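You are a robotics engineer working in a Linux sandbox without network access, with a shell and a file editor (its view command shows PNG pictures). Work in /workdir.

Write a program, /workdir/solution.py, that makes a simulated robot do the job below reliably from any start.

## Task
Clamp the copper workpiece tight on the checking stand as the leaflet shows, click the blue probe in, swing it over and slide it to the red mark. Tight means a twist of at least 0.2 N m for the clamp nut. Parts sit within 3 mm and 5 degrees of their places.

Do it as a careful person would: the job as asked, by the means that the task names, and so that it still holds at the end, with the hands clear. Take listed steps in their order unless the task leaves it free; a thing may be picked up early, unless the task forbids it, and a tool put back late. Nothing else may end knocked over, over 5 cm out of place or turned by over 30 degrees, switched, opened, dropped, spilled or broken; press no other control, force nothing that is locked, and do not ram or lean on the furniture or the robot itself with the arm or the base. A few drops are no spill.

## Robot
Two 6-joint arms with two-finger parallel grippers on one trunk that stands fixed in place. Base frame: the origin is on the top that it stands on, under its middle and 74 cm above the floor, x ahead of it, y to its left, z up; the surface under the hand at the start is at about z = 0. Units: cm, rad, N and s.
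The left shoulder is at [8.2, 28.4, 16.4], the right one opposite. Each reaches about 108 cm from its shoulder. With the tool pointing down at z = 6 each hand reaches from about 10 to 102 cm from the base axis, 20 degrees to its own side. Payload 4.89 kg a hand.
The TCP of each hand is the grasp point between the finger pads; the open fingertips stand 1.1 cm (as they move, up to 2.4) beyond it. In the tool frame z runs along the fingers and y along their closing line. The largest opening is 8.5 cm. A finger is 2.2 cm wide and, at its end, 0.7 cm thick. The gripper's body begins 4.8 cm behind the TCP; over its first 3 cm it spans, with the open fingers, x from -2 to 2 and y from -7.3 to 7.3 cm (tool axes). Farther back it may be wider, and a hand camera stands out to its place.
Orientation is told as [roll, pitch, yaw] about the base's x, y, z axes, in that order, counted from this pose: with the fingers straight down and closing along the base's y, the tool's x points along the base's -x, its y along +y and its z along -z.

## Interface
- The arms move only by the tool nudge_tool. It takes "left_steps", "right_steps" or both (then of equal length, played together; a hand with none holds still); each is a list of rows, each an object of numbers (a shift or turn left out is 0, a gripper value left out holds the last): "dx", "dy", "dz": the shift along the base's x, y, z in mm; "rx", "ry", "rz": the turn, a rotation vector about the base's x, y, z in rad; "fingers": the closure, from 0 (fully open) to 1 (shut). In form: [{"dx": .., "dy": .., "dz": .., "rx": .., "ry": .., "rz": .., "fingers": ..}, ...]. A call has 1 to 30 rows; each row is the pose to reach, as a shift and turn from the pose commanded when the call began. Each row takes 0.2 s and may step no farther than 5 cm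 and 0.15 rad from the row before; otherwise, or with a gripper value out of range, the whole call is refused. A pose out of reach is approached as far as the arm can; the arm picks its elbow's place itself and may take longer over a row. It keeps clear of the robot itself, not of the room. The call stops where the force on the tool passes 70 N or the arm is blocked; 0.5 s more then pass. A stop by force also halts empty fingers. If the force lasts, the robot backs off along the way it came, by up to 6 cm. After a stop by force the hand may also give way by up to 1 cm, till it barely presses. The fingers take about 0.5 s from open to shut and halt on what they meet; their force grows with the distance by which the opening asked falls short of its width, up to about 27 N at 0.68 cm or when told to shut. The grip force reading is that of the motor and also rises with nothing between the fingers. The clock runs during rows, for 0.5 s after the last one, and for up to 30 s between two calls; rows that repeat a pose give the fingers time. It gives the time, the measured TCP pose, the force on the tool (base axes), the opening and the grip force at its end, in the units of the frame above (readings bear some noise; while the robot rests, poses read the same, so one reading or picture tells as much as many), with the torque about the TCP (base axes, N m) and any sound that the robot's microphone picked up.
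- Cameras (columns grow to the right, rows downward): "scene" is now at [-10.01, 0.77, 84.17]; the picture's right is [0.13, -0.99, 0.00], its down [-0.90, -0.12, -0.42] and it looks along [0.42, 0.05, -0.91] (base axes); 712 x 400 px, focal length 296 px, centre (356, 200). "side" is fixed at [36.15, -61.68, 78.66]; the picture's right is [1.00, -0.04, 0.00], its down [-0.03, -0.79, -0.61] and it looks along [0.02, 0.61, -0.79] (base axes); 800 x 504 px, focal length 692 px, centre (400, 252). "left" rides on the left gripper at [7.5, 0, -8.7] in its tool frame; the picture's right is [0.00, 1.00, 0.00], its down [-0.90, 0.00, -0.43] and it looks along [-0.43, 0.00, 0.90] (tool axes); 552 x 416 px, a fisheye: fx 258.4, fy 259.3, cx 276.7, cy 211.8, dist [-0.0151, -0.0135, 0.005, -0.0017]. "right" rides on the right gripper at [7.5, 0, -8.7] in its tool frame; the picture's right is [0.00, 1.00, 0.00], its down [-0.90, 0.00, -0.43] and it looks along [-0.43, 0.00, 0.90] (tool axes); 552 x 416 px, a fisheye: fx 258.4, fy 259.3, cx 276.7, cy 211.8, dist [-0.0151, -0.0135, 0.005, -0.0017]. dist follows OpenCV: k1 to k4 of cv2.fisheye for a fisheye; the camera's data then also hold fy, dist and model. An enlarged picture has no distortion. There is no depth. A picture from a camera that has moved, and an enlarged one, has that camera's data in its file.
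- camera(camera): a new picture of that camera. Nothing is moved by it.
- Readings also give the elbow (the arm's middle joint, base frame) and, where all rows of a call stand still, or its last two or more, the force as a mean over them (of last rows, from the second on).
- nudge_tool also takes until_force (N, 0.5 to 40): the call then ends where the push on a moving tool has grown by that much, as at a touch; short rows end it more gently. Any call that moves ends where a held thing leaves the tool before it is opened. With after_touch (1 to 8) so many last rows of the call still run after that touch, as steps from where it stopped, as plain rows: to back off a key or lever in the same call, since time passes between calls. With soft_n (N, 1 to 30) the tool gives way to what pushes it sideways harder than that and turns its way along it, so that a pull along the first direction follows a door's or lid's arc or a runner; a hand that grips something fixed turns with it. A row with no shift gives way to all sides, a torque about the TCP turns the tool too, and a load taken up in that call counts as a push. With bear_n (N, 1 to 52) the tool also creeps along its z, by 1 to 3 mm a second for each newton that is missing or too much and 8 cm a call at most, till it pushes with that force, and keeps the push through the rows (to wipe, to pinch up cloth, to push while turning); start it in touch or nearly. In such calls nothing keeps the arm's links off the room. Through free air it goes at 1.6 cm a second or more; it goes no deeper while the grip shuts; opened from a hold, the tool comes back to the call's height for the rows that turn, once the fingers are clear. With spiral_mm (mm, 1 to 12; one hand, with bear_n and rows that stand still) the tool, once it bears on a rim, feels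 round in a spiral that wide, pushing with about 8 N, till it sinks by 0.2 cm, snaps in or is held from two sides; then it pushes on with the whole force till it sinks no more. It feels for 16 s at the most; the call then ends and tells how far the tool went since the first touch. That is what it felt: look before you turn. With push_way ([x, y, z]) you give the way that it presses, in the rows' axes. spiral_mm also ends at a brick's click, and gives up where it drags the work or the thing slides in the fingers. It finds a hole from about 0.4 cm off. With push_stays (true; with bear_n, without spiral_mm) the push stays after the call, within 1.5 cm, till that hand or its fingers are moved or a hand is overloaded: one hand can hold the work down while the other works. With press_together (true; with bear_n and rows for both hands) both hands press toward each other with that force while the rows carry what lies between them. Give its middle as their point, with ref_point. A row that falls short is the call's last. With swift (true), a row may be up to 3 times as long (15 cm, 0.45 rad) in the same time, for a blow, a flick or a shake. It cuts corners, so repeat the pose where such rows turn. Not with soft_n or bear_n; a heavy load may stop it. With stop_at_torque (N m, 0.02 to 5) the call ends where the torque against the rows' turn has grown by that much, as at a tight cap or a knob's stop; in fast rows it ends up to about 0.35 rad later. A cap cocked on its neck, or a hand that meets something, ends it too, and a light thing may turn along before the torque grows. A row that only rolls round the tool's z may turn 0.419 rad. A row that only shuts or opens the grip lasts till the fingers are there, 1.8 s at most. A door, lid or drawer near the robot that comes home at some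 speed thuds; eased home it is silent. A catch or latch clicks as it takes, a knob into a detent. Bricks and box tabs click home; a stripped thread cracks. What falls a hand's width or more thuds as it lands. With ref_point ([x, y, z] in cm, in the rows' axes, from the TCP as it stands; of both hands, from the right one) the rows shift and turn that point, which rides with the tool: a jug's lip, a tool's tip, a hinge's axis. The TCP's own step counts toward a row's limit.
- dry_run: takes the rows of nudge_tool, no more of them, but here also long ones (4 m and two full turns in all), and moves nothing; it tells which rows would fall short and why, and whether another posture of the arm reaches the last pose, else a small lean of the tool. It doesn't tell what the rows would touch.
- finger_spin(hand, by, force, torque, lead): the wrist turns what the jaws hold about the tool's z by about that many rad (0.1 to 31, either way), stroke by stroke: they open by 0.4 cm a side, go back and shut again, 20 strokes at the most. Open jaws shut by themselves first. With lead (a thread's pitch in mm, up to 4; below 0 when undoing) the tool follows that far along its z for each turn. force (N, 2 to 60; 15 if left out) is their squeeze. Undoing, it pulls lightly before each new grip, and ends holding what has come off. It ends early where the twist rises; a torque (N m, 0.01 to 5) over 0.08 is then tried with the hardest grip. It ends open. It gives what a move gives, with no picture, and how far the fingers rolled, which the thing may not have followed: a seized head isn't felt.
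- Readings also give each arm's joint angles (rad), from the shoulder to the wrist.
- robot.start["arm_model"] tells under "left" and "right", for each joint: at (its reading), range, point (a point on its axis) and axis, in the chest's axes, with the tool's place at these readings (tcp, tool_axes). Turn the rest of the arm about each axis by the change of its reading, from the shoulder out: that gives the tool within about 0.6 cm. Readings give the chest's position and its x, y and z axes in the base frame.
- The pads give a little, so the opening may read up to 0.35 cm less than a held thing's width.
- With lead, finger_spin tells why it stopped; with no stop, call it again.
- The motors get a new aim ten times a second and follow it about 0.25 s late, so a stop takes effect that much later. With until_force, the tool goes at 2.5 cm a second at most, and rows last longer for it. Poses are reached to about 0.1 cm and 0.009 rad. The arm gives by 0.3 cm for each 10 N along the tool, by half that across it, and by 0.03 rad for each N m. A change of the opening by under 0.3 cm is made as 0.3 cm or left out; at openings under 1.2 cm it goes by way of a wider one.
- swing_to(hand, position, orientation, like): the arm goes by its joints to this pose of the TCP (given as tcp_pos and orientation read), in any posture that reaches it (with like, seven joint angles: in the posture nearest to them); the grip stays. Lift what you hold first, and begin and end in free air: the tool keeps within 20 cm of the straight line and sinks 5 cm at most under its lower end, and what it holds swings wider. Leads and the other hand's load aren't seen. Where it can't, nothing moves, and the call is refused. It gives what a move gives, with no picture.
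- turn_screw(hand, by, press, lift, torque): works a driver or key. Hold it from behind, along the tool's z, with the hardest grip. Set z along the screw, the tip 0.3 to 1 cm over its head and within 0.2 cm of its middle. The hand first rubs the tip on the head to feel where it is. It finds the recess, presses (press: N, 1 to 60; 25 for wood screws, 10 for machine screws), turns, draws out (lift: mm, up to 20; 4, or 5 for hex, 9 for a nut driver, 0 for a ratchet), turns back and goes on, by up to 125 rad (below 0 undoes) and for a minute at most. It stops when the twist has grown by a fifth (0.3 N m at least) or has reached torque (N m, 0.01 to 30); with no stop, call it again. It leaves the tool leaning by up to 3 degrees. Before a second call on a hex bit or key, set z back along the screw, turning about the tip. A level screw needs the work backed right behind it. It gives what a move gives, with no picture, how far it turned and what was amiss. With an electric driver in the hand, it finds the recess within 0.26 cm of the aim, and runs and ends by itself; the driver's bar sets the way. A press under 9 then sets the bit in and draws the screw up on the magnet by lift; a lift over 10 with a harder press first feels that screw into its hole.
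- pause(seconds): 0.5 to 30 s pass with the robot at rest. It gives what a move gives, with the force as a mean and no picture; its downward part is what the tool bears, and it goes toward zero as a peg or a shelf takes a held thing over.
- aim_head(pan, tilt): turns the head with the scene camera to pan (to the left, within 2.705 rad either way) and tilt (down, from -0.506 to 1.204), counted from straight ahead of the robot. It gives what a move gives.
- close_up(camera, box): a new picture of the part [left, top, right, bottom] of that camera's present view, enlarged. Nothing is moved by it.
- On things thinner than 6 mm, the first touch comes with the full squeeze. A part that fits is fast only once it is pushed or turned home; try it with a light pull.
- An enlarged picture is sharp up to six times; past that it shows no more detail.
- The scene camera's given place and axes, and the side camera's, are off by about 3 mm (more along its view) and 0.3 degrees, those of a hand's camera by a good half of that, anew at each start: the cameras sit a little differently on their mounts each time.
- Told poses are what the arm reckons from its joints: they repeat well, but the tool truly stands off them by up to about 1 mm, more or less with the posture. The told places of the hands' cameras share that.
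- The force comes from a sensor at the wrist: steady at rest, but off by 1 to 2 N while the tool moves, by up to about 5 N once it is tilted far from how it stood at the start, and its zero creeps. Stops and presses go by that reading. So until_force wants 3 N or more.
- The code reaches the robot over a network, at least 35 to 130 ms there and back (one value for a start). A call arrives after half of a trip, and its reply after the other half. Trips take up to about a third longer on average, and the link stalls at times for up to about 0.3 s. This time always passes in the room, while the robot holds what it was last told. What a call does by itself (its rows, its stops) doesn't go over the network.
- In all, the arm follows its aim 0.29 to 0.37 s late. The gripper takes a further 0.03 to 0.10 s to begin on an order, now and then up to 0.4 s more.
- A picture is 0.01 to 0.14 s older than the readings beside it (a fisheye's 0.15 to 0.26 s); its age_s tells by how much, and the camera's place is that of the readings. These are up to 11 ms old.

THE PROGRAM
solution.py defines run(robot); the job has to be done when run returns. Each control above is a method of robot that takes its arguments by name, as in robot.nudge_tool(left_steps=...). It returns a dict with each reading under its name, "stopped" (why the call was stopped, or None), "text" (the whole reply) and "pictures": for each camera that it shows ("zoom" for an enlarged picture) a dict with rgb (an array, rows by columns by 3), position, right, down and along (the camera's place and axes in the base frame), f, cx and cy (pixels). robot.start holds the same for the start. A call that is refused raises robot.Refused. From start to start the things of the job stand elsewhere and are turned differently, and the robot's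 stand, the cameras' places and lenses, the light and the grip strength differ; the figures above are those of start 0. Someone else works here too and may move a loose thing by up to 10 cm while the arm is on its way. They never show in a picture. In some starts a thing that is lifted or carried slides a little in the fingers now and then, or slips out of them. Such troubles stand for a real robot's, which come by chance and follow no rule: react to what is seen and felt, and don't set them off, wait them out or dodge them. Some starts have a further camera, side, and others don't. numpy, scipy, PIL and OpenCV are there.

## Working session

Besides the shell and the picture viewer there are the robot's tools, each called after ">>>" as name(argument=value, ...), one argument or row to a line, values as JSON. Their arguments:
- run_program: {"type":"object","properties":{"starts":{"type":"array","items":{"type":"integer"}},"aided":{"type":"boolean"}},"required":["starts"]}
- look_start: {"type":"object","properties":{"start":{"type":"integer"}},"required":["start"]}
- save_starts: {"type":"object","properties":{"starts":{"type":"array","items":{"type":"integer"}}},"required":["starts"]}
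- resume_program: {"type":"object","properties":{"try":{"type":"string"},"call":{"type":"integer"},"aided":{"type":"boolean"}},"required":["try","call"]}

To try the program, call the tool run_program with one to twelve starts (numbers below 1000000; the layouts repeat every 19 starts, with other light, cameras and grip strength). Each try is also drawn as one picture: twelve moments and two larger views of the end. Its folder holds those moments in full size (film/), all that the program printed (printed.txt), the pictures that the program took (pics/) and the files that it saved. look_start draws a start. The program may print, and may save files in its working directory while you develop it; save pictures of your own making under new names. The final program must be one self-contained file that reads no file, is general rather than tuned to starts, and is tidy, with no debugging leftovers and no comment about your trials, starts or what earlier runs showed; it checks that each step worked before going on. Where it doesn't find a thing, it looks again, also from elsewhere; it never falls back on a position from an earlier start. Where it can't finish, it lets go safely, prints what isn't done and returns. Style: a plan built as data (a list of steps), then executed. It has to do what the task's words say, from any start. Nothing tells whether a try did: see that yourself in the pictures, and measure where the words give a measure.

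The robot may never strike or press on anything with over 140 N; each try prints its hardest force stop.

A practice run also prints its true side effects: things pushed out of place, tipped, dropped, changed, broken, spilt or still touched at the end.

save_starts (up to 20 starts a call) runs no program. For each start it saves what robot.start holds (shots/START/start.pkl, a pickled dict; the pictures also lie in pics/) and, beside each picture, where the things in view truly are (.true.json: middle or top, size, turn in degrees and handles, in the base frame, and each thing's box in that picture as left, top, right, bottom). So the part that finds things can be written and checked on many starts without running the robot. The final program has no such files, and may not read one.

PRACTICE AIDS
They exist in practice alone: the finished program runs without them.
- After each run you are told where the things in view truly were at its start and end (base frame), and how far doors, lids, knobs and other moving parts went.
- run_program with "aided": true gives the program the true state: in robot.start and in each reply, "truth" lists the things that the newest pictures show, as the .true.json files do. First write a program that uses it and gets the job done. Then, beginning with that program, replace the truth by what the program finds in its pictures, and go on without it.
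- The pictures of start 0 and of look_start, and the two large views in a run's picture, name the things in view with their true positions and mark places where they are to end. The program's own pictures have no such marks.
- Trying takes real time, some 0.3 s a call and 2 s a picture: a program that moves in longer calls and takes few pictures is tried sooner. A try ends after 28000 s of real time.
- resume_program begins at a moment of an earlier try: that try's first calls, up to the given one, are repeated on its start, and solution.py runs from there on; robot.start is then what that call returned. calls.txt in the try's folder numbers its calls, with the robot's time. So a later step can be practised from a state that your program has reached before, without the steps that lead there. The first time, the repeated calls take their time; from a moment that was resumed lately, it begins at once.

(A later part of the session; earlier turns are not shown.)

```bash
cd /workdir; cat src/45_bench.py src/50_hand.py
```

```text
# --------------------------------------------------------------- the bench

ORIGIN = pose_of((0, 0, 0))
TABLE = block(ORIGIN, (-30, 150), (-150, 150), (-5, 0))
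TRUNK = [post(ORIGIN, (0, 0), 5.6, 0, 7), block(ORIGIN, (-13, 7.5), (-2.9, 2.9), (7, 9.6)),
         block(ORIGIN, (-13, 1.5), (-2.5, 2.5), (7, 30)),
         *(post(ORIGIN, (6, y), 12.5, 0, 5) for y in (-42, 42))]


class Bench:
    """What is known of the things on the table."""

    def __init__(self):
        self.stand = self.leaflet = None
        self.swing = self.travel = 0.0
        self.wood, self.holder = [], []
        self.fitted = []    # (part, pose) of what has been put in place
        self.loose = {}     # for each part still needed, its likely (score, pose) pairs
        self.wanted = [WORKPIECE, PROBE, NUT, WASHER, PIN, PIN]
        self.lost_at = None     # where the part in hand was last known to be
        self.doubted = []   # (part, pose) where a closer look showed nothing
        self.blocked = []   # grips on the way to which the fingers met something

    def arm_frame(self, swing=None):
        pivot = moved(self.stand, (*PIVOT, 0))
        return pose_of(pivot[:3], pivot[3] + (self.swing if swing is None else swing))

    def slide_frame(self):
        return moved(self.arm_frame(), (-self.travel, 0, 0))

    def fixtures(self):
        return [*TRUNK, *stand_solids(self.stand), leaflet_solid(self.leaflet),
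                *swing_solids(self.arm_frame(), self.slide_frame())]

    def bounds(self):
        """The table, its ends that are not searched, and the wall behind the leaflet."""
        return [TABLE, *(block(ORIGIN, (20, 150), ys, (0, 10)) for ys in ((-150, -41), (50, 150))),
                block(ORIGIN, (self.leaflet[0] + 19, 150), (-150, 150), (0, 150))]

    def parts(self, but_kind=None):
        """The (part, pose) of everything fitted, and of the likeliest loose parts."""
        return self.fitted + [(part, pose) for part, found in self.loose.items() if part is not but_kind
                              for score, pose in found[:self.wanted.count(part)] if score > part.match]

    def solids(self, but=None):
        """Everything that a hand has to keep clear of, but the part at that pose."""
        kept = [solid for part, pose in self.parts() for solid in part.solids(pose)
                if but is None or np.linalg.norm(pose[:3] - but[:3]) > 0.95]
        return self.bounds() + self.fixtures() + self.wood + self.holder + kept

    def find_fixtures(self, view):
        """Look for the stand and the leaflet; tells whether both show."""
        plate = seeds(view, "slate", AREA, PLATE_TOP, 0.6, 3.5)
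        score, stand = find_fixture(view, STAND, plate, around(np.pi, 0.07), 0.35)
        if score < 0.5:
            return False
        behind = level_grid(stand[:2] + np.array([[-2, -25], [26, 25]]), 0, 0.7)
        score, self.leaflet = find_fixture(view, LEAFLET, behind, around(0.35, 0.035), 0.5)
        self.stand = pose_of(stand[:3], wrapped(stand[3]))
        return score > 0.6

    def find_swing_arm(self, view):
        """The (score, frame) of the swing arm."""
        frames = np.array([self.arm_frame(angle) for angle in np.arange(-0.1, 1.6, 0.01)])
        frame = frames[view.score(SWING_ARM, frames, 0.15).argmax()]
        return polished(view, SWING_ARM, frame, [0.1, 0.1, 0, 0.03, 0], 0.12)

    def rank(self, part, found):
        """Keep those of these places of a part that are worth a closer look, the best first."""
        def doubt(pose):
            return 0.3 * sum(other is part and np.linalg.norm(pose[:2] - where[:2]) < 1.0
                             for other, where in self.doubted)

        scores = np.array([score - doubt(pose) for score, pose in found])
        ranked = best_apart(np.array([pose for _, pose in found]), scores, 1.5, 5)
        self.loose[part] = [(score, pose) for score, pose in ranked if score > part.match - 0.14]

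    def floors(self):
        """The level tops on which something may come to lie."""
        slabs = [part.solids(pose)[0] for part, pose in self.parts() if part is WORKPIECE]
        return [TABLE, stand_solids(self.stand)[0], *self.wood, *slabs]

    def floor_under(self, pose):
        return max(floor.top() for floor in self.floors()
                   if floor is TABLE or floor.is_under(pose[:3]) and floor.top() < pose[2])

    def stances(self, part, floors):
        """The ways (floor, height of its middle, pitch) in which a part may rest, likeliest first."""
        perches = [(wood, part.perch, 0) for wood in self.wood if part.perch]
        return [perches] + [[(floor, floor.top() + z, pitch) for floor in floors] for z, pitch in part.rests]

    def search(self, part, views, stances, area=AREA):
        """Likely (score, pose) pairs of a part that rests in one of these ways."""
        solids = self.fixtures() + self.wood
        solids += [solid for other, pose in self.parts(part) for solid in other.solids(pose)]
        return [pair for view in views for floor, z, pitch in stances
                for pair in find_part(view, part, floor, z, pitch, area,
                                      [solid for solid in solids if solid.top() > floor.top() + 0.1])]

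    def search_all(self, part, view, area):
        """Likely (score, pose) pairs of a part, however it rests."""
        return self.search(part, [view], sum(self.stances(part, self.floors()), []), area)

    def find_loose(self, overview, tiles):
        """Look for everything that is not in place yet."""
        self.loose = {}
        self.wood = [Solid(pose, (*half, 1.6)) for pose, half in find_wood(overview)]
        for part in dict.fromkeys(self.wanted):
            found = []
            for stances in self.stances(part, [TABLE]):
                found += self.search(part, [overview] if part is WORKPIECE else tiles, stances)
                self.rank(part, found)
                if sum(part.is_sure(score) for score, _ in self.loose[part]) >= self.wanted.count(part):
                    break
        for part, pose in self.parts():
            if part is PROBE and not pose[4] and part in self.wanted:
                self.holder = [post(at_height(pose, 0), (0, 0), 3.2, 0, 4.6)]
            for wood in self.wood:
                if part is WASHER and wood.is_under(pose[:3]):
                    wood.half = (*wood.half[:2], 1.1)

    def replace(self, part, old, new):
        """Note that a loose part is no longer at one pose, or is now at another."""
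        kept = [(score, pose) for score, pose in self.loose.get(part, [])
                if old is None or np.linalg.norm(pose[:2] - old[:2]) > 1.5]
        self.loose[part] = kept if new is None else [(1.0, new)] + kept

    def note_fitted(self, part, pose):
        self.fitted.append((part, pose))
        self.wanted.remove(part)

    def place_of(self, part):
        return next(pose for other, pose in self.fitted if other is part)

    def set_swing(self, swing, travel):
        """Note the arm's angle and the slide's travel; a fitted probe rides along."""
        self.swing, self.travel = swing, travel
        for part, pose in self.fitted:
            if part is PROBE:
                pose[:2] = point_on(self.slide_frame(), (*SOCKET, 0))[:2]

    def follow_socket(self, place):
        """Note the arm's angle and the slide's travel that bring the socket to this place."""
        x, y, _ = (place[:3] - self.arm_frame(0)[:3]) @ axes_of(self.stand)
        out = np.sqrt(x ** 2 + y ** 2 - SOCKET[1] ** 2)
        self.set_swing(wrapped(np.arctan2(y, x) - np.arctan2(SOCKET[1], -out)), out + SOCKET[0])

    def doubt(self, part, pose):
        self.doubted.append((part, pose))
        self.replace(part, pose, None)


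# ---------------------------------------------------------------- the hands

class Trouble(Exception):
    """Something that the job needs could not be done."""


@dataclass
class Hold:
    """A part between the fingers, with its pose in the hand's axes.

    The flat pads leave that pose no yaw but none or half a turn.
    """
    part: Part
    local: np.ndarray

    @classmethod
    def between(cls, hand_pose, part, pose):
        flip = np.pi * (part.has_heading(pose) and np.cos(pose[3] - hand_pose[3]) < 0)
        offset = (pose[:3] - hand_pose[:3]) @ axes_of(hand_pose) * [1, 0, 1]
        lean = pose[4] - np.cos(flip) * hand_pose[4]
        return cls(part, pose_of(offset, flip, wrapped(lean, np.pi * (2 - part.two_ended))))

    def is_straight(self):
        """Whether the part stands along the fingers, near their middle."""
        return abs(self.local[4]) < 0.05 and abs(self.local[0]) < self.part.play

    def hand_poses(self, seat):
        """The poses of the hand that hold the part in that seat."""
        flip, lean = self.local[3:]
        yaws = seat[3] - flip + (ANY_YAW if self.part.outline.turned else LAPS)
        if self.part.outline.turned:
            seat = pose_of(seat[:3], seat[3], np.copysign(seat[4], lean))
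        poses = with_yaws(seat[None, :3], yaws, np.cos(flip) * (seat[4] - lean))
        return moved(poses, -self.local[:3])

    def hand_pose(self, seat, yaw):
        """That one of them which is turned most nearly to this yaw."""
        poses = self.hand_poses(seat)
        return poses[abs(poses[:, 3] - yaw).argmin()]

    def balls(self):
        spans = [np.linspace(-half, half, int(half) + 2) for half in self.part.half]
        points = np.stack(np.meshgrid(*spans), -1).reshape(-1, 3)
        return np.pad(point_on(self.local, points), ((0, 0), (0, 1)))


def carried(hand_pose, local):
    """The pose of a held part in the base frame, or of each in an array of them."""
    angles = local[..., 3:] + hand_pose[3:] * np.cos(local[..., 3:4] * [0, 1])
    return np.concatenate([point_on(hand_pose, local[..., :3]), angles], -1)


class Hand:
    """One arm with its gripper and camera."""

    CAMERA = np.array([-7.5, 0, 8.7])
    CAMERA_AXES = np.array([[0, 1, 0], [0.903, 0, 0.43], [0.43, 0, -0.903]])
    GIVE = np.array([0.015, 0.015, 0.03])   # cm for each newton

    def __init__(self, robot, name, sounds):
        self.robot, self.name, self.sounds = robot, name, sounds
        self.side = 1 if name == "left" else -1
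        self.lens = robot.start["pictures"][name]
        self.base = np.add(robot.start["arm_model"][name]["point"][0], robot.start["chest position"])
        self.mount = np.zeros(6)
        self.stand = None   # the stand's pose as this hand sees it
        self.hold = None
        self.way_out = UP   # the direction from which it has come to its place
        self.way_back = []  # its last route, reversed
        self.read(robot.start)

    def read(self, reply):
        def reading(key):
            return np.array(reply[f"{self.name}_{key}"])

        self.stopped, self.text = reply["stopped"], reply["text"]
        self.sounds += re.findall(r"\w+", " ".join(re.findall(r"heard: (.*)", self.text)))
        self.force, self.width = reading("contact_force"), float(reading("grip_width"))
        self.axes = Rotation.from_euler("xyz", reading("orientation")).as_matrix()
        joints = reading("joint angles")
        wound = self.side * (joints[6] - joints[0])
        yaw = wound + wrapped(np.arctan2(-self.axes[0, 1], self.axes[1, 1]) - wound)
        self.pose = pose_of(reading("tcp_pos"), yaw, np.arctan2(-self.axes[2, 0], self.axes[2, 2]))

    def heading(self, poses):
        """The direction in which the arm points when the hand is at these poses."""
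        out = poses[:, :3] + 24.2 * axes_of(poses)[..., 2] - self.base
        aside = np.arcsin(np.minimum(13.4 / np.hypot(out[:, 0], out[:, 1]), 1))
        return np.arctan2(out[:, 1], out[:, 0]) + self.side * aside

    def balls(self, poses, width, loaded=False):
        """The gripper, the three wrist joints and maybe the load at each pose."""
        local = gripper_balls(width)
        if loaded and self.hold:
            local = np.vstack([local, self.hold.balls()])
        axes, heading = axes_of(poses), self.heading(poses)
        across = np.stack([-np.sin(heading), np.cos(heading), 0 * heading], 1)
        third = poses[:, :3] + 24.2 * axes[..., 2]
        second = third - 10 * unit(np.cross(across, axes[..., 2]))
        wrist = np.stack([third, second, second + self.side * 12.7 * across], 1)
        centres = np.hstack([poses[:, None, :3] + local[:, :3] @ axes.transpose(0, 2, 1), wrist])
        radii = np.broadcast_to([*local[:, 3], 6.5, 6.5, 6.5], centres.shape[:2])
        return np.dstack([centres, radii])

    def rows_to(self, poses):
        turns = Rotation.from_matrix(axes_of(poses) @ self.axes.T).as_rotvec()
        long_way = turns[:, 2] * (poses[:, 3] - self.pose[3]) < -0.5
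        turns[long_way] -= 2 * np.pi * unit(turns[long_way])
        return [dict(zip(("dx", "dy", "dz", "rx", "ry", "rz"), row.tolist()))
                for row in np.hstack([10 * (poses[:, :3] - self.pose[:3]), turns])]

    def nudge(self, rows, **options):
        self.read(self.robot.nudge_tool(**{self.name + "_steps": rows}, **options))

    def dry_run(self, path):
        rows = self.rows_to(subdivided([self.pose, *path], 40, 1.2))
        return self.robot.dry_run(**{self.name + "_steps": rows})["text"]

    def can_follow(self, path):
        return "every row is in reach" in self.dry_run(path)

    def may_reach(self, pose):
        return "no clear posture" not in self.dry_run([pose])

    def follow(self, path, step=None, **options):
        """Move through these poses; tells whether the hand got to the end."""
        step = step or (2.5 if self.hold else 4.0)
        return self.play(subdivided([self.pose, *path], step, 0.032 * max(step, 2)), **options)

    def play(self, poses, **options):
        for first in range(0, len(poses), 20):
            leg = poses[first:first + 20]
            self.nudge(self.rows_to(leg), **options)
            miss = abs(self.pose - leg[-1])
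            if self.stopped or miss[:3].max() > 0.6 or miss[3:].max() > 0.05:
                return False
        return True

    def settle(self, pose):
        """Go to a pose nearby, in free air, and get there exactly."""
        for _ in range(4):
            miss = abs(self.pose - pose)
            if miss[:3].max() < 0.025 and miss[3:].max() < 0.003:
                break
            self.follow([pose], 1.5)

    def feel(self, pose, force=4.0, step=0.3):
        """Move gently toward a pose, stopping at a touch; tells how far it fell short."""
        self.follow([pose], step, until_force=force)
        return np.linalg.norm(self.pose[:3] - pose[:3])

    def press(self, force, **options):
        self.nudge([{}] * 8, bear_n=force, push_way=[0, 0, -1], **options)

    def ease(self, free_force):
        """Give way to whatever pushes harder than it did in free air."""
        for _ in range(3):
            push = self.force - free_force
            if np.linalg.norm(push) < 2.5:
                break
            self.follow([shifted(self.pose, push * self.GIVE)])

    def open_to(self, width):
        self.nudge([{"fingers": float(np.clip(1 - width / OPEN, 0, 1))}])

    def shut(self):
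        self.open_to(0)
        self.wait()

    def spin(self, angle, squeeze, torque):
        """Screw on what is between the fingers; tells the twist that stopped it, if any."""
        self.read(self.robot.finger_spin(hand=self.name, by=angle, force=squeeze, torque=torque,
                                         lead=THREAD_LEAD))
        log("spin text", [l for l in self.text.split("\n") if not l.startswith(("left", "right", "chest", "clock", "head"))])  #DEV
        slipped = re.search(r"at about ([\d.]+) N m", self.text)
        return float(slipped[1]) if slipped else torque * ("rose to the torque" in self.text)

    def spans(self, part):
        """Whether the fingers' opening is that part's width."""
        return abs(self.width - 2 * part.half[1]) < 0.45

    def check_grip(self):
        if not self.spans(self.hold.part):
            raise Trouble(f"the {self.hold.part.name} has slipped in the fingers")

    def wait(self):
        self.read(self.robot.pause(seconds=0.5))

    def look(self, point, radius):
        """An enlarged picture of what lies within that radius of a point."""
        self.wait()
        lens = self.lens
        ray = self.CAMERA_AXES @ ((point - self.pose[:3]) @ self.axes - self.CAMERA)
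        angle = np.arctan2(np.hypot(*ray[:2]), ray[2])
        bent = angle * np.polyval([*lens["dist"][::-1], 1], angle ** 2)
        middle = np.array([lens["cx"], lens["cy"]]) + lens["f"] * bent * unit(ray[:2])
        reach = lens["f"] * np.arctan(radius / np.linalg.norm(ray))
        return enlarged(self.robot, self.name, lens, middle - reach, middle + reach, self.mount)


def enlarged(robot, camera, picture, low, high, mount):
    """A new view of the part of a camera's picture between two corners."""
    size = np.array(np.shape(picture["rgb"])[1::-1])
    box = np.concatenate([np.clip(low, 0, size - 20), np.clip(high, 20, size)]).astype(int)
    return View(robot.close_up(camera=camera, box=box.tolist())["pictures"]["zoom"], mount)


def head_views(robot, mount, areas):
    """An enlarged picture of each of these areas of the table, from the head."""
    robot.aim_head(pan=0.0, tilt=1.1)
    robot.pause(seconds=0.5)
    whole = View(robot.camera(camera="scene")["pictures"]["scene"])
    corners = [whole.project(np.array([(x, y, 1) for x in area[:, 0] for y in area[:, 1]])) for area in areas]
    return [enlarged(robot, "scene", whole.picture, box.min(0), box.max(0), mount) for box in corners]
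```

```bash
cd /workdir; cat src/60_worker.py
```

```text
# ------------------------------------------- getting about, looking, handling

LOOKOUT = (48, 26, 44)      # the left hand's place while the head looks at the table
ASIDE = (45, 50, 38)        # its place while the right hand works
HUB = (28, 0, 0)            # over this point either hand can turn freely
STANDOFF = 7.0


class Worker:
    """The two hands at the bench, and their skills."""

    def __init__(self, robot):
        self.robot = robot
        self.sounds = []
        self.hands = [Hand(robot, name, self.sounds) for name in ("left", "right")]
        self.bench = Bench()
        self.head_mount = np.zeros(6)
        self.surveyed = False   # whether the bench's loose parts are up to date

    # -- getting about

    def routes(self, hand, goal):
        """Paths to the goal, as low as they can be: straight, then by the hub."""
        solids = self.bench.solids()

        def room(*path):
            return gaps(hand.balls(subdivided(path, 1.5, 0.1), hand.width, True), solids).min()

        def leg(start, end, lowest):
            for z in np.arange(lowest, max(lowest + 1, 45), 1.5):
                ends = [at_height(start, z), at_height(end, z)]
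                if room(*ends) > 1.4:
                    return ends
            return ends

        start = hand.pose
        hub_in, hub_out = (pose_of(HUB, *pose[3:]) for pose in (start, goal))
        yield [*leg(start, goal, max(start[2], goal[2])), goal]
        for lowest in (goal[2], 28):
            yield [*leg(start, hub_in, start[2]), *leg(hub_in, hub_out, max(lowest, goal[2])),
                   *leg(hub_out, goal, goal[2]), goal]

    def travel(self, hand, goal, *then):
        """Go to the goal, if it and the poses after it can be reached; tells whether."""
        for path in self.routes(hand, goal):
            if hand.can_follow([*path, *then]):
                start, hand.way_out, hand.way_back = hand.pose, UP, []
                if not hand.follow(path):
                    raise Trouble(f"the {hand.name} hand was stopped on its way: {hand.stopped}")
                hand.way_back = [*path[::-1], start]
                return True
        return False

    def park(self, hand, place):
        goal = pose_of(np.multiply(place, (1, hand.side, 1)))
        if np.linalg.norm(hand.pose - goal) < 1 or self.travel(hand, goal):
            return
        if not (hand.way_back and hand.follow(hand.way_back) and self.travel(hand, goal)):
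            raise Trouble(f"the {hand.name} arm cannot get out of the way")

    def hands_for(self, point):
        """The nearer hand, then the other one, each with the bench to itself."""
        for hand, idle in (self.hands, self.hands[::-1])[::1 if point[1] > -3 else -1]:
            self.park(idle, ASIDE)
            yield hand

    def approach(self, hand, targets, starts, costs, width, solids):
        """Go to the start of the best way in to a target that is clear and in reach.

        Returns that target's index, or None.
        """
        stages = [shifted(targets, share * (starts - targets)[:, :3] + 0.25 * UP)
                  for share in (0, 0.15, 0.3, 0.5, 0.75, 1)]
        room = np.min([gaps(hand.balls(stage, width), solids) for stage in stages], 0)
        twist = abs(targets[:, 3] - hand.heading(targets))
        costs = (costs + (np.maximum(1.5 - room, 0) ** 2).sum(1) + 0.1 * twist ** 2
                 + 0.2 * np.minimum(abs(targets[:, 3] - hand.pose[3]), 0.5))
        costs[(room.min(1) < 0.2) | (twist > 2.9)] = np.inf
        wrists = backed(targets, 24)[:, :3]
        for _ in range(40):
            index = costs.argmin()
            start, target = starts[index], targets[index]
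            if np.isinf(costs[index]):
                break
            near = np.linalg.norm(hand.pose - start) < 1.0 and hand.can_follow([start, target])
            if near:
                hand.settle(start)
            if near or hand.may_reach(target) and self.travel(hand, start, target):
                if not near: log("approach", hand.name, target, "room", room[index].min(), "cost", costs[index], "try", _)  #DEV
                hand.way_out = unit(start[:3] - target[:3] + 0.01 * UP)
                return index
            alike = np.linalg.norm(wrists - wrists[index], axis=1) < 3
            costs += np.where(abs(targets[:, 3] - target[3]) < 0.3, np.inf, 3.0) ** alike - 1
        log("no approach", hand.name, targets[0], "tries", _, "room", room.min(1).max())  #DEV
        return None

    def withdraw(self, hand, distance=STANDOFF):
        """Draw the hand back the way it came."""
        start = hand.pose
        hand.follow([shifted(start, distance * hand.way_out)], 2.0)
        if np.linalg.norm(hand.pose[:3] - start[:3]) < distance / 2:
            raise Trouble(f"the {hand.name} hand was stopped drawing back: {hand.stopped}")

    # -- looking

    def head_views(self, *areas):
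        """With the arms out of sight, an enlarged picture of each area from the head."""
        for hand in sorted(self.hands, key=lambda hand: hand.pose[2]):
            self.park(hand, LOOKOUT)
        return head_views(self.robot, self.head_mount, areas)

    def survey(self):
        xs, ys = np.linspace(*AREA[:, 0], 4), np.linspace(*AREA[:, 1], 3)
        tiles = [np.array([[xs[i] - 2, ys[j] - 2], [xs[i + 1] + 3, ys[j + 1] + 2]])
                 for i in range(3) for j in range(2)]
        overview, *views = self.head_views(OVERVIEW, *tiles)
        self.bench.find_loose(overview, views)
        self.surveyed = True
        log("survey", *(f"{p.name} {[(round(float(s), 2), q.round(1).tolist()) for s, q in f]}" for p, f in self.bench.loose.items()))  #DEV

    def look_round(self, part, spot):
        """Look for a part with a hand's camera, from above a spot on the table."""
        poses = np.vstack([with_yaws((spot + 22 * UP)[None], around(2.4, 0.4), lean) for lean in (0, 0.3)])
        poses = shifted(poses, -0.7 * (axes_of(poses) @ Hand.CAMERA) * [1, 1, 0])
        bench = self.bench
        for hand in self.hands_for(spot):
            hand.open_to(OPEN)
            if self.approach(hand, poses, poses, 3 * poses[:, 4], OPEN, bench.solids()) is not None:
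                view = hand.look(spot, 14)
                found = bench.search_all(part, view, area_round(spot, 13))
                bench.rank(part, [pair for pair in found if pair[0] > part.match - 0.07] + bench.loose[part])
                log("look round", spot, [(round(float(s), 2), q.round(1).tolist()) for s, q in bench.loose[part]])  #DEV
                note("round", view, part=part.name, hand=hand.pose, spot=spot)  #DEV
                return

    def locate(self, part):
        """The best (score, pose) of a loose part, looked for all over the table if need be."""
        bench = self.bench
        if not self.surveyed:
            self.survey()
        start, bench.lost_at = bench.lost_at, None
        if start is None:
            start = bench.stand[:3]
        else:
            self.look_round(part, start)
        spots = start + grid(ORIGIN, x=around(64, 16), y=around(80, 16))[:, :3]
        spots = spots[((spots[:, :2] > AREA[0]) & (spots[:, :2] < AREA[1])).all(1)
                      & (leaflet_solid(bench.leaflet).distance(spots) > -2)]
        for spot in spots[np.argsort(np.linalg.norm(spots - start, axis=1))]:
            if not bench.loose[part]:
                self.look_round(part, spot)
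        if not bench.loose[part]:
            self.surveyed, bench.doubted = False, []
            raise Trouble(f"the {part.name} is nowhere to be seen")
        return bench.loose[part][0]

    def lose_track(self, pose):
        """Note that a part is somewhere near this pose, and others may have moved."""
        self.bench.lost_at, self.surveyed = pose[:3] * [1, 1, 0], False

    def examine(self, hand, part, pose):
        """A part's exact pose from close by, or None if it is not about there."""
        view = hand.look(pose[:3], max(part.half) + 3)
        found = self.bench.search_all(part, view, area_round(pose, 3))
        score, seen = best_of((score + 0.12 * max(1 - np.linalg.norm((seen - pose)[:3]), 0) - 0.06, seen)
                              for score, seen in found)
        if seen is not None:
            spread = [0.2, 0.2, 0, 0.05 * part.has_heading(seen), 0]
            seen = polished(view, part.outline, seen, spread, 0.06)[1]
        log("examine", part.name, score, seen, None if seen is None else seen - pose, truth(part))  #DEV
        note("examine", view, part=part.name, hand=hand.pose, pose=seen)  #DEV
        return seen if score > part.match else None

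    # -- handling

    def reach_over(self, part, pose):
        """Bring a hand in line with its grip on a part; returns the hand and that grip, or None."""
        grips = part.grips(pose, self.bench.floor_under(pose))
        starts, leans = backed(grips, STANDOFF), abs(grips[:, 4])
        solids = self.bench.solids(but=pose)
        eyes = starts[:, :3] + axes_of(starts) @ Hand.CAMERA
        costs = 12.0 * (leans == 0) if pose[4] else 8 * (leans > 0) + 6 * leans
        costs += 2.0 * (gaps(sight_lines(eyes, pose[:3]), solids).min(1) < 0.5)
        for other in self.bench.blocked:
            costs += 6.0 * ((np.linalg.norm(grips[:, :3] - other[:3], axis=1) < 1.5)
                            & (abs(wrapped(grips[:, 3] - other[3], np.pi)) < 0.5))
        for hand in self.hands_for(pose):
            for play in (0.7, 0.35):
                width = 2 * (part.half[1] + play)
                if abs(hand.width - width) > 0.3:
                    hand.open_to(width)
                index = self.approach(hand, grips, starts, costs, width, solids)
                if index is not None:
                    return hand, grips[index]
        return None

    def line_up(self, part):
        """Get a hand over a part, as seen from close by; returns the hand, its grip and the part's pose."""
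        for _ in range(10):
            score, pose = self.locate(part)
            hand, grip = self.reach_over(part, pose) or (None, None)
            seen = hand and self.examine(hand, part, pose)
            if seen is None:
                self.bench.doubt(part, pose)
                if hand and part.is_sure(score):
                    self.lose_track(pose)
                continue
            self.bench.replace(part, pose, seen)
            grips = part.grips(seen, self.bench.floor_under(seen))
            changes = np.linalg.norm((grips - grip) * [1, 1, 1, 3, 3], axis=1)
            if seen[4] == pose[4] and changes.min() < 0.4:
                return hand, grips[changes.argmin()], seen
        raise Trouble(f"no hand gets at the {part.name}")

    def pick_up(self, part):
        """Find a part, grip it and lift it; returns the hand."""
        hand, grip, pose = self.line_up(part)
        hand.settle(backed(grip, STANDOFF))
        reached = hand.feel(grip) < 0.3
        if reached:
            hand.shut()
        else:
            self.bench.blocked.append(grip)
        log("gripped", hand.pose, hand.pose - grip, hand.width, hand.force, _G)  #DEV
        if not (reached and hand.spans(part)):
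            self.let_go(hand)
            self.lose_track(pose)
            raise Trouble(f"the fingers did not get round the {part.name}")
        hand.hold = Hold.between(hand.pose, part, pose)
        self.bench.replace(part, pose, None)
        lifted = shifted(hand.pose, UP)
        hand.follow([lifted, backed(lifted, 5 if part is PROBE else 2.5)], 1.0)
        self.measure_hold(hand)
        return hand

    def measure_hold(self, hand):
        """See how the part sits in the fingers now: it may have sunk, or even turned."""
        hold, outline = hand.hold, hand.hold.part.outline
        view = hand.look(carried(hand.pose, hold.local)[:3], max(hold.part.half) + 1.5)
        hand.check_grip()

        def fitted(trials, spread):
            start = trials[view.score(outline, carried(hand.pose, trials), 0.06).argmax()]
            local = fit(lambda v: [(view, outline, carried(hand.pose, v))], start, spread, (0.08, 0.05, 0.03))
            return view.score(outline, carried(hand.pose, local), 0.03)[0], local * [1, 0, 1, 1, 1]

        drops = np.outer(np.arange(0, 1.5, 0.06), -UP @ hand.axes)
        score, sunk = fitted(hold.local + np.pad(drops, ((0, 0), (0, 2))), [0.05, 0.03, 0.15, 0, 0.005])
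        shifts = around(0.2 * max(hold.part.half) + 0.8, 0.1)
        askew = fitted(grid(hold.local, x=shifts, z=shifts, pitch=around(0.42, 0.06)), [0.3, 0.03, 0.3, 0, 0.1])
        log("hold", hold.part.name, hold.local, "sunk", score, sunk - hold.local, "askew", askew[0], askew[1] - hold.local, hand.width)  #DEV
        note("hold", view, part=hold.part.name, hand=hand.pose, local=hold.local, width=hand.width)  #DEV
        hold.local = best_of([(score + 0.2, sunk), askew])[1]

    def carry_over(self, hand, seat, height, solids):
        """Carry the held part to this height over its seat; returns the hand's yaw."""
        targets = hand.hold.hand_poses(seat)
        width = hand.width + 1.2
        index = self.approach(hand, targets, shifted(targets, height * UP), 0, width, solids)
        if index is None:
            return None
        return targets[index, 3]

    def let_go(self, hand):
        """Open the fingers a little and draw the hand back."""
        hand.open_to(min(hand.width + 1.2, OPEN))
        hand.hold = None
        self.withdraw(hand)

    def lower(self, hand, home, entry, push):
        """Lower the held part till it bears, feeling for the way in if it catches.

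        Tells whether it got home.
        """
        hand.settle(shifted(home, (entry + 0.8) * UP))
        hand.wait()
        free_force = hand.force
        hand.feel(shifted(home, -0.5 * UP), 4.0, 0.15)
        log("touch", hand.pose - home, hand.force - free_force, bool(hand.stopped))  #DEV
        for _ in range(6):
            level = hand.pose[2]
            hand.press(push)
            log("press", hand.pose - home, hand.force - free_force, bool(hand.stopped))  #DEV
            if hand.pose[2] > level - 0.25 or hand.pose[2] < home[2] + 0.2:
                break
        if entry and hand.pose[2] - home[2] > 0.5:
            hand.press(push, spiral_mm=4)
            log("spiral", hand.pose - home, hand.force - free_force, hand.stopped)  #DEV
        hand.ease(free_force)
        return hand.pose[2] - home[2] < 0.5

    def resting_places(self, hand):
        """Where the held part may be left, as (pose, entry): upright if it can be, at worst as it is."""
        part, bench = hand.hold.part, self.bench
        if part is PROBE:
            yield from ((at_height(holder.pose, part.perch), 4.0) for holder in bench.holder)
        spots = level_grid(np.array([[18, -20], [44, 22]]), 1.0, 2.0).reshape(-1, 3)
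        room = np.min([solid.distance(spots) for solid in bench.solids()[1:]], 0)
        costs = (0.03 * np.linalg.norm(spots - hand.pose[:3], axis=1)
                 + 0.1 * np.maximum(abs(spots[:, 1]) - 10, 0) - np.minimum(room, part.half[0] + 8))
        yaw = bench.stand[3] + np.copysign(QUARTER, np.sin(hand.pose[3] + hand.hold.local[3]))
        lowest = min(hand.hold.balls()[:, 2].min(), -finger_reach(hand.width))
        for z, pitch in (*part.rests, (hand.hold.local[2] - lowest, hand.hold.local[4])):
            for _, spot in best_apart(spots, -costs, 5, 4):
                yield pose_of((*spot[:2], z), yaw, pitch), 0

    def set_down(self, hand):
        """Leave the held part where it is safe and can be picked up again."""
        part = hand.hold.part
        for place, entry in self.resting_places(hand):
            yaw = self.carry_over(hand, shifted(place, 0.3 * UP), entry + 2.5, self.bench.solids(but=place))
            if yaw is None:
                continue
            if hand.spans(part):
                self.measure_hold(hand)
            if self.lower(hand, hand.hold.hand_pose(place, yaw), entry, 3) or not entry:
                pose = carried(hand.pose, hand.hold.local)
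                log("set down", pose, hand.force)  #DEV
                self.bench.replace(part, None, pose_of((*pose[:2], place[2]), pose[3], place[4]))
                if not entry and (place[2], place[4]) not in part.rests:
                    self.lose_track(pose)
                self.let_go(hand)
                return
        raise Trouble(f"there is no free spot for the {part.name}")
```

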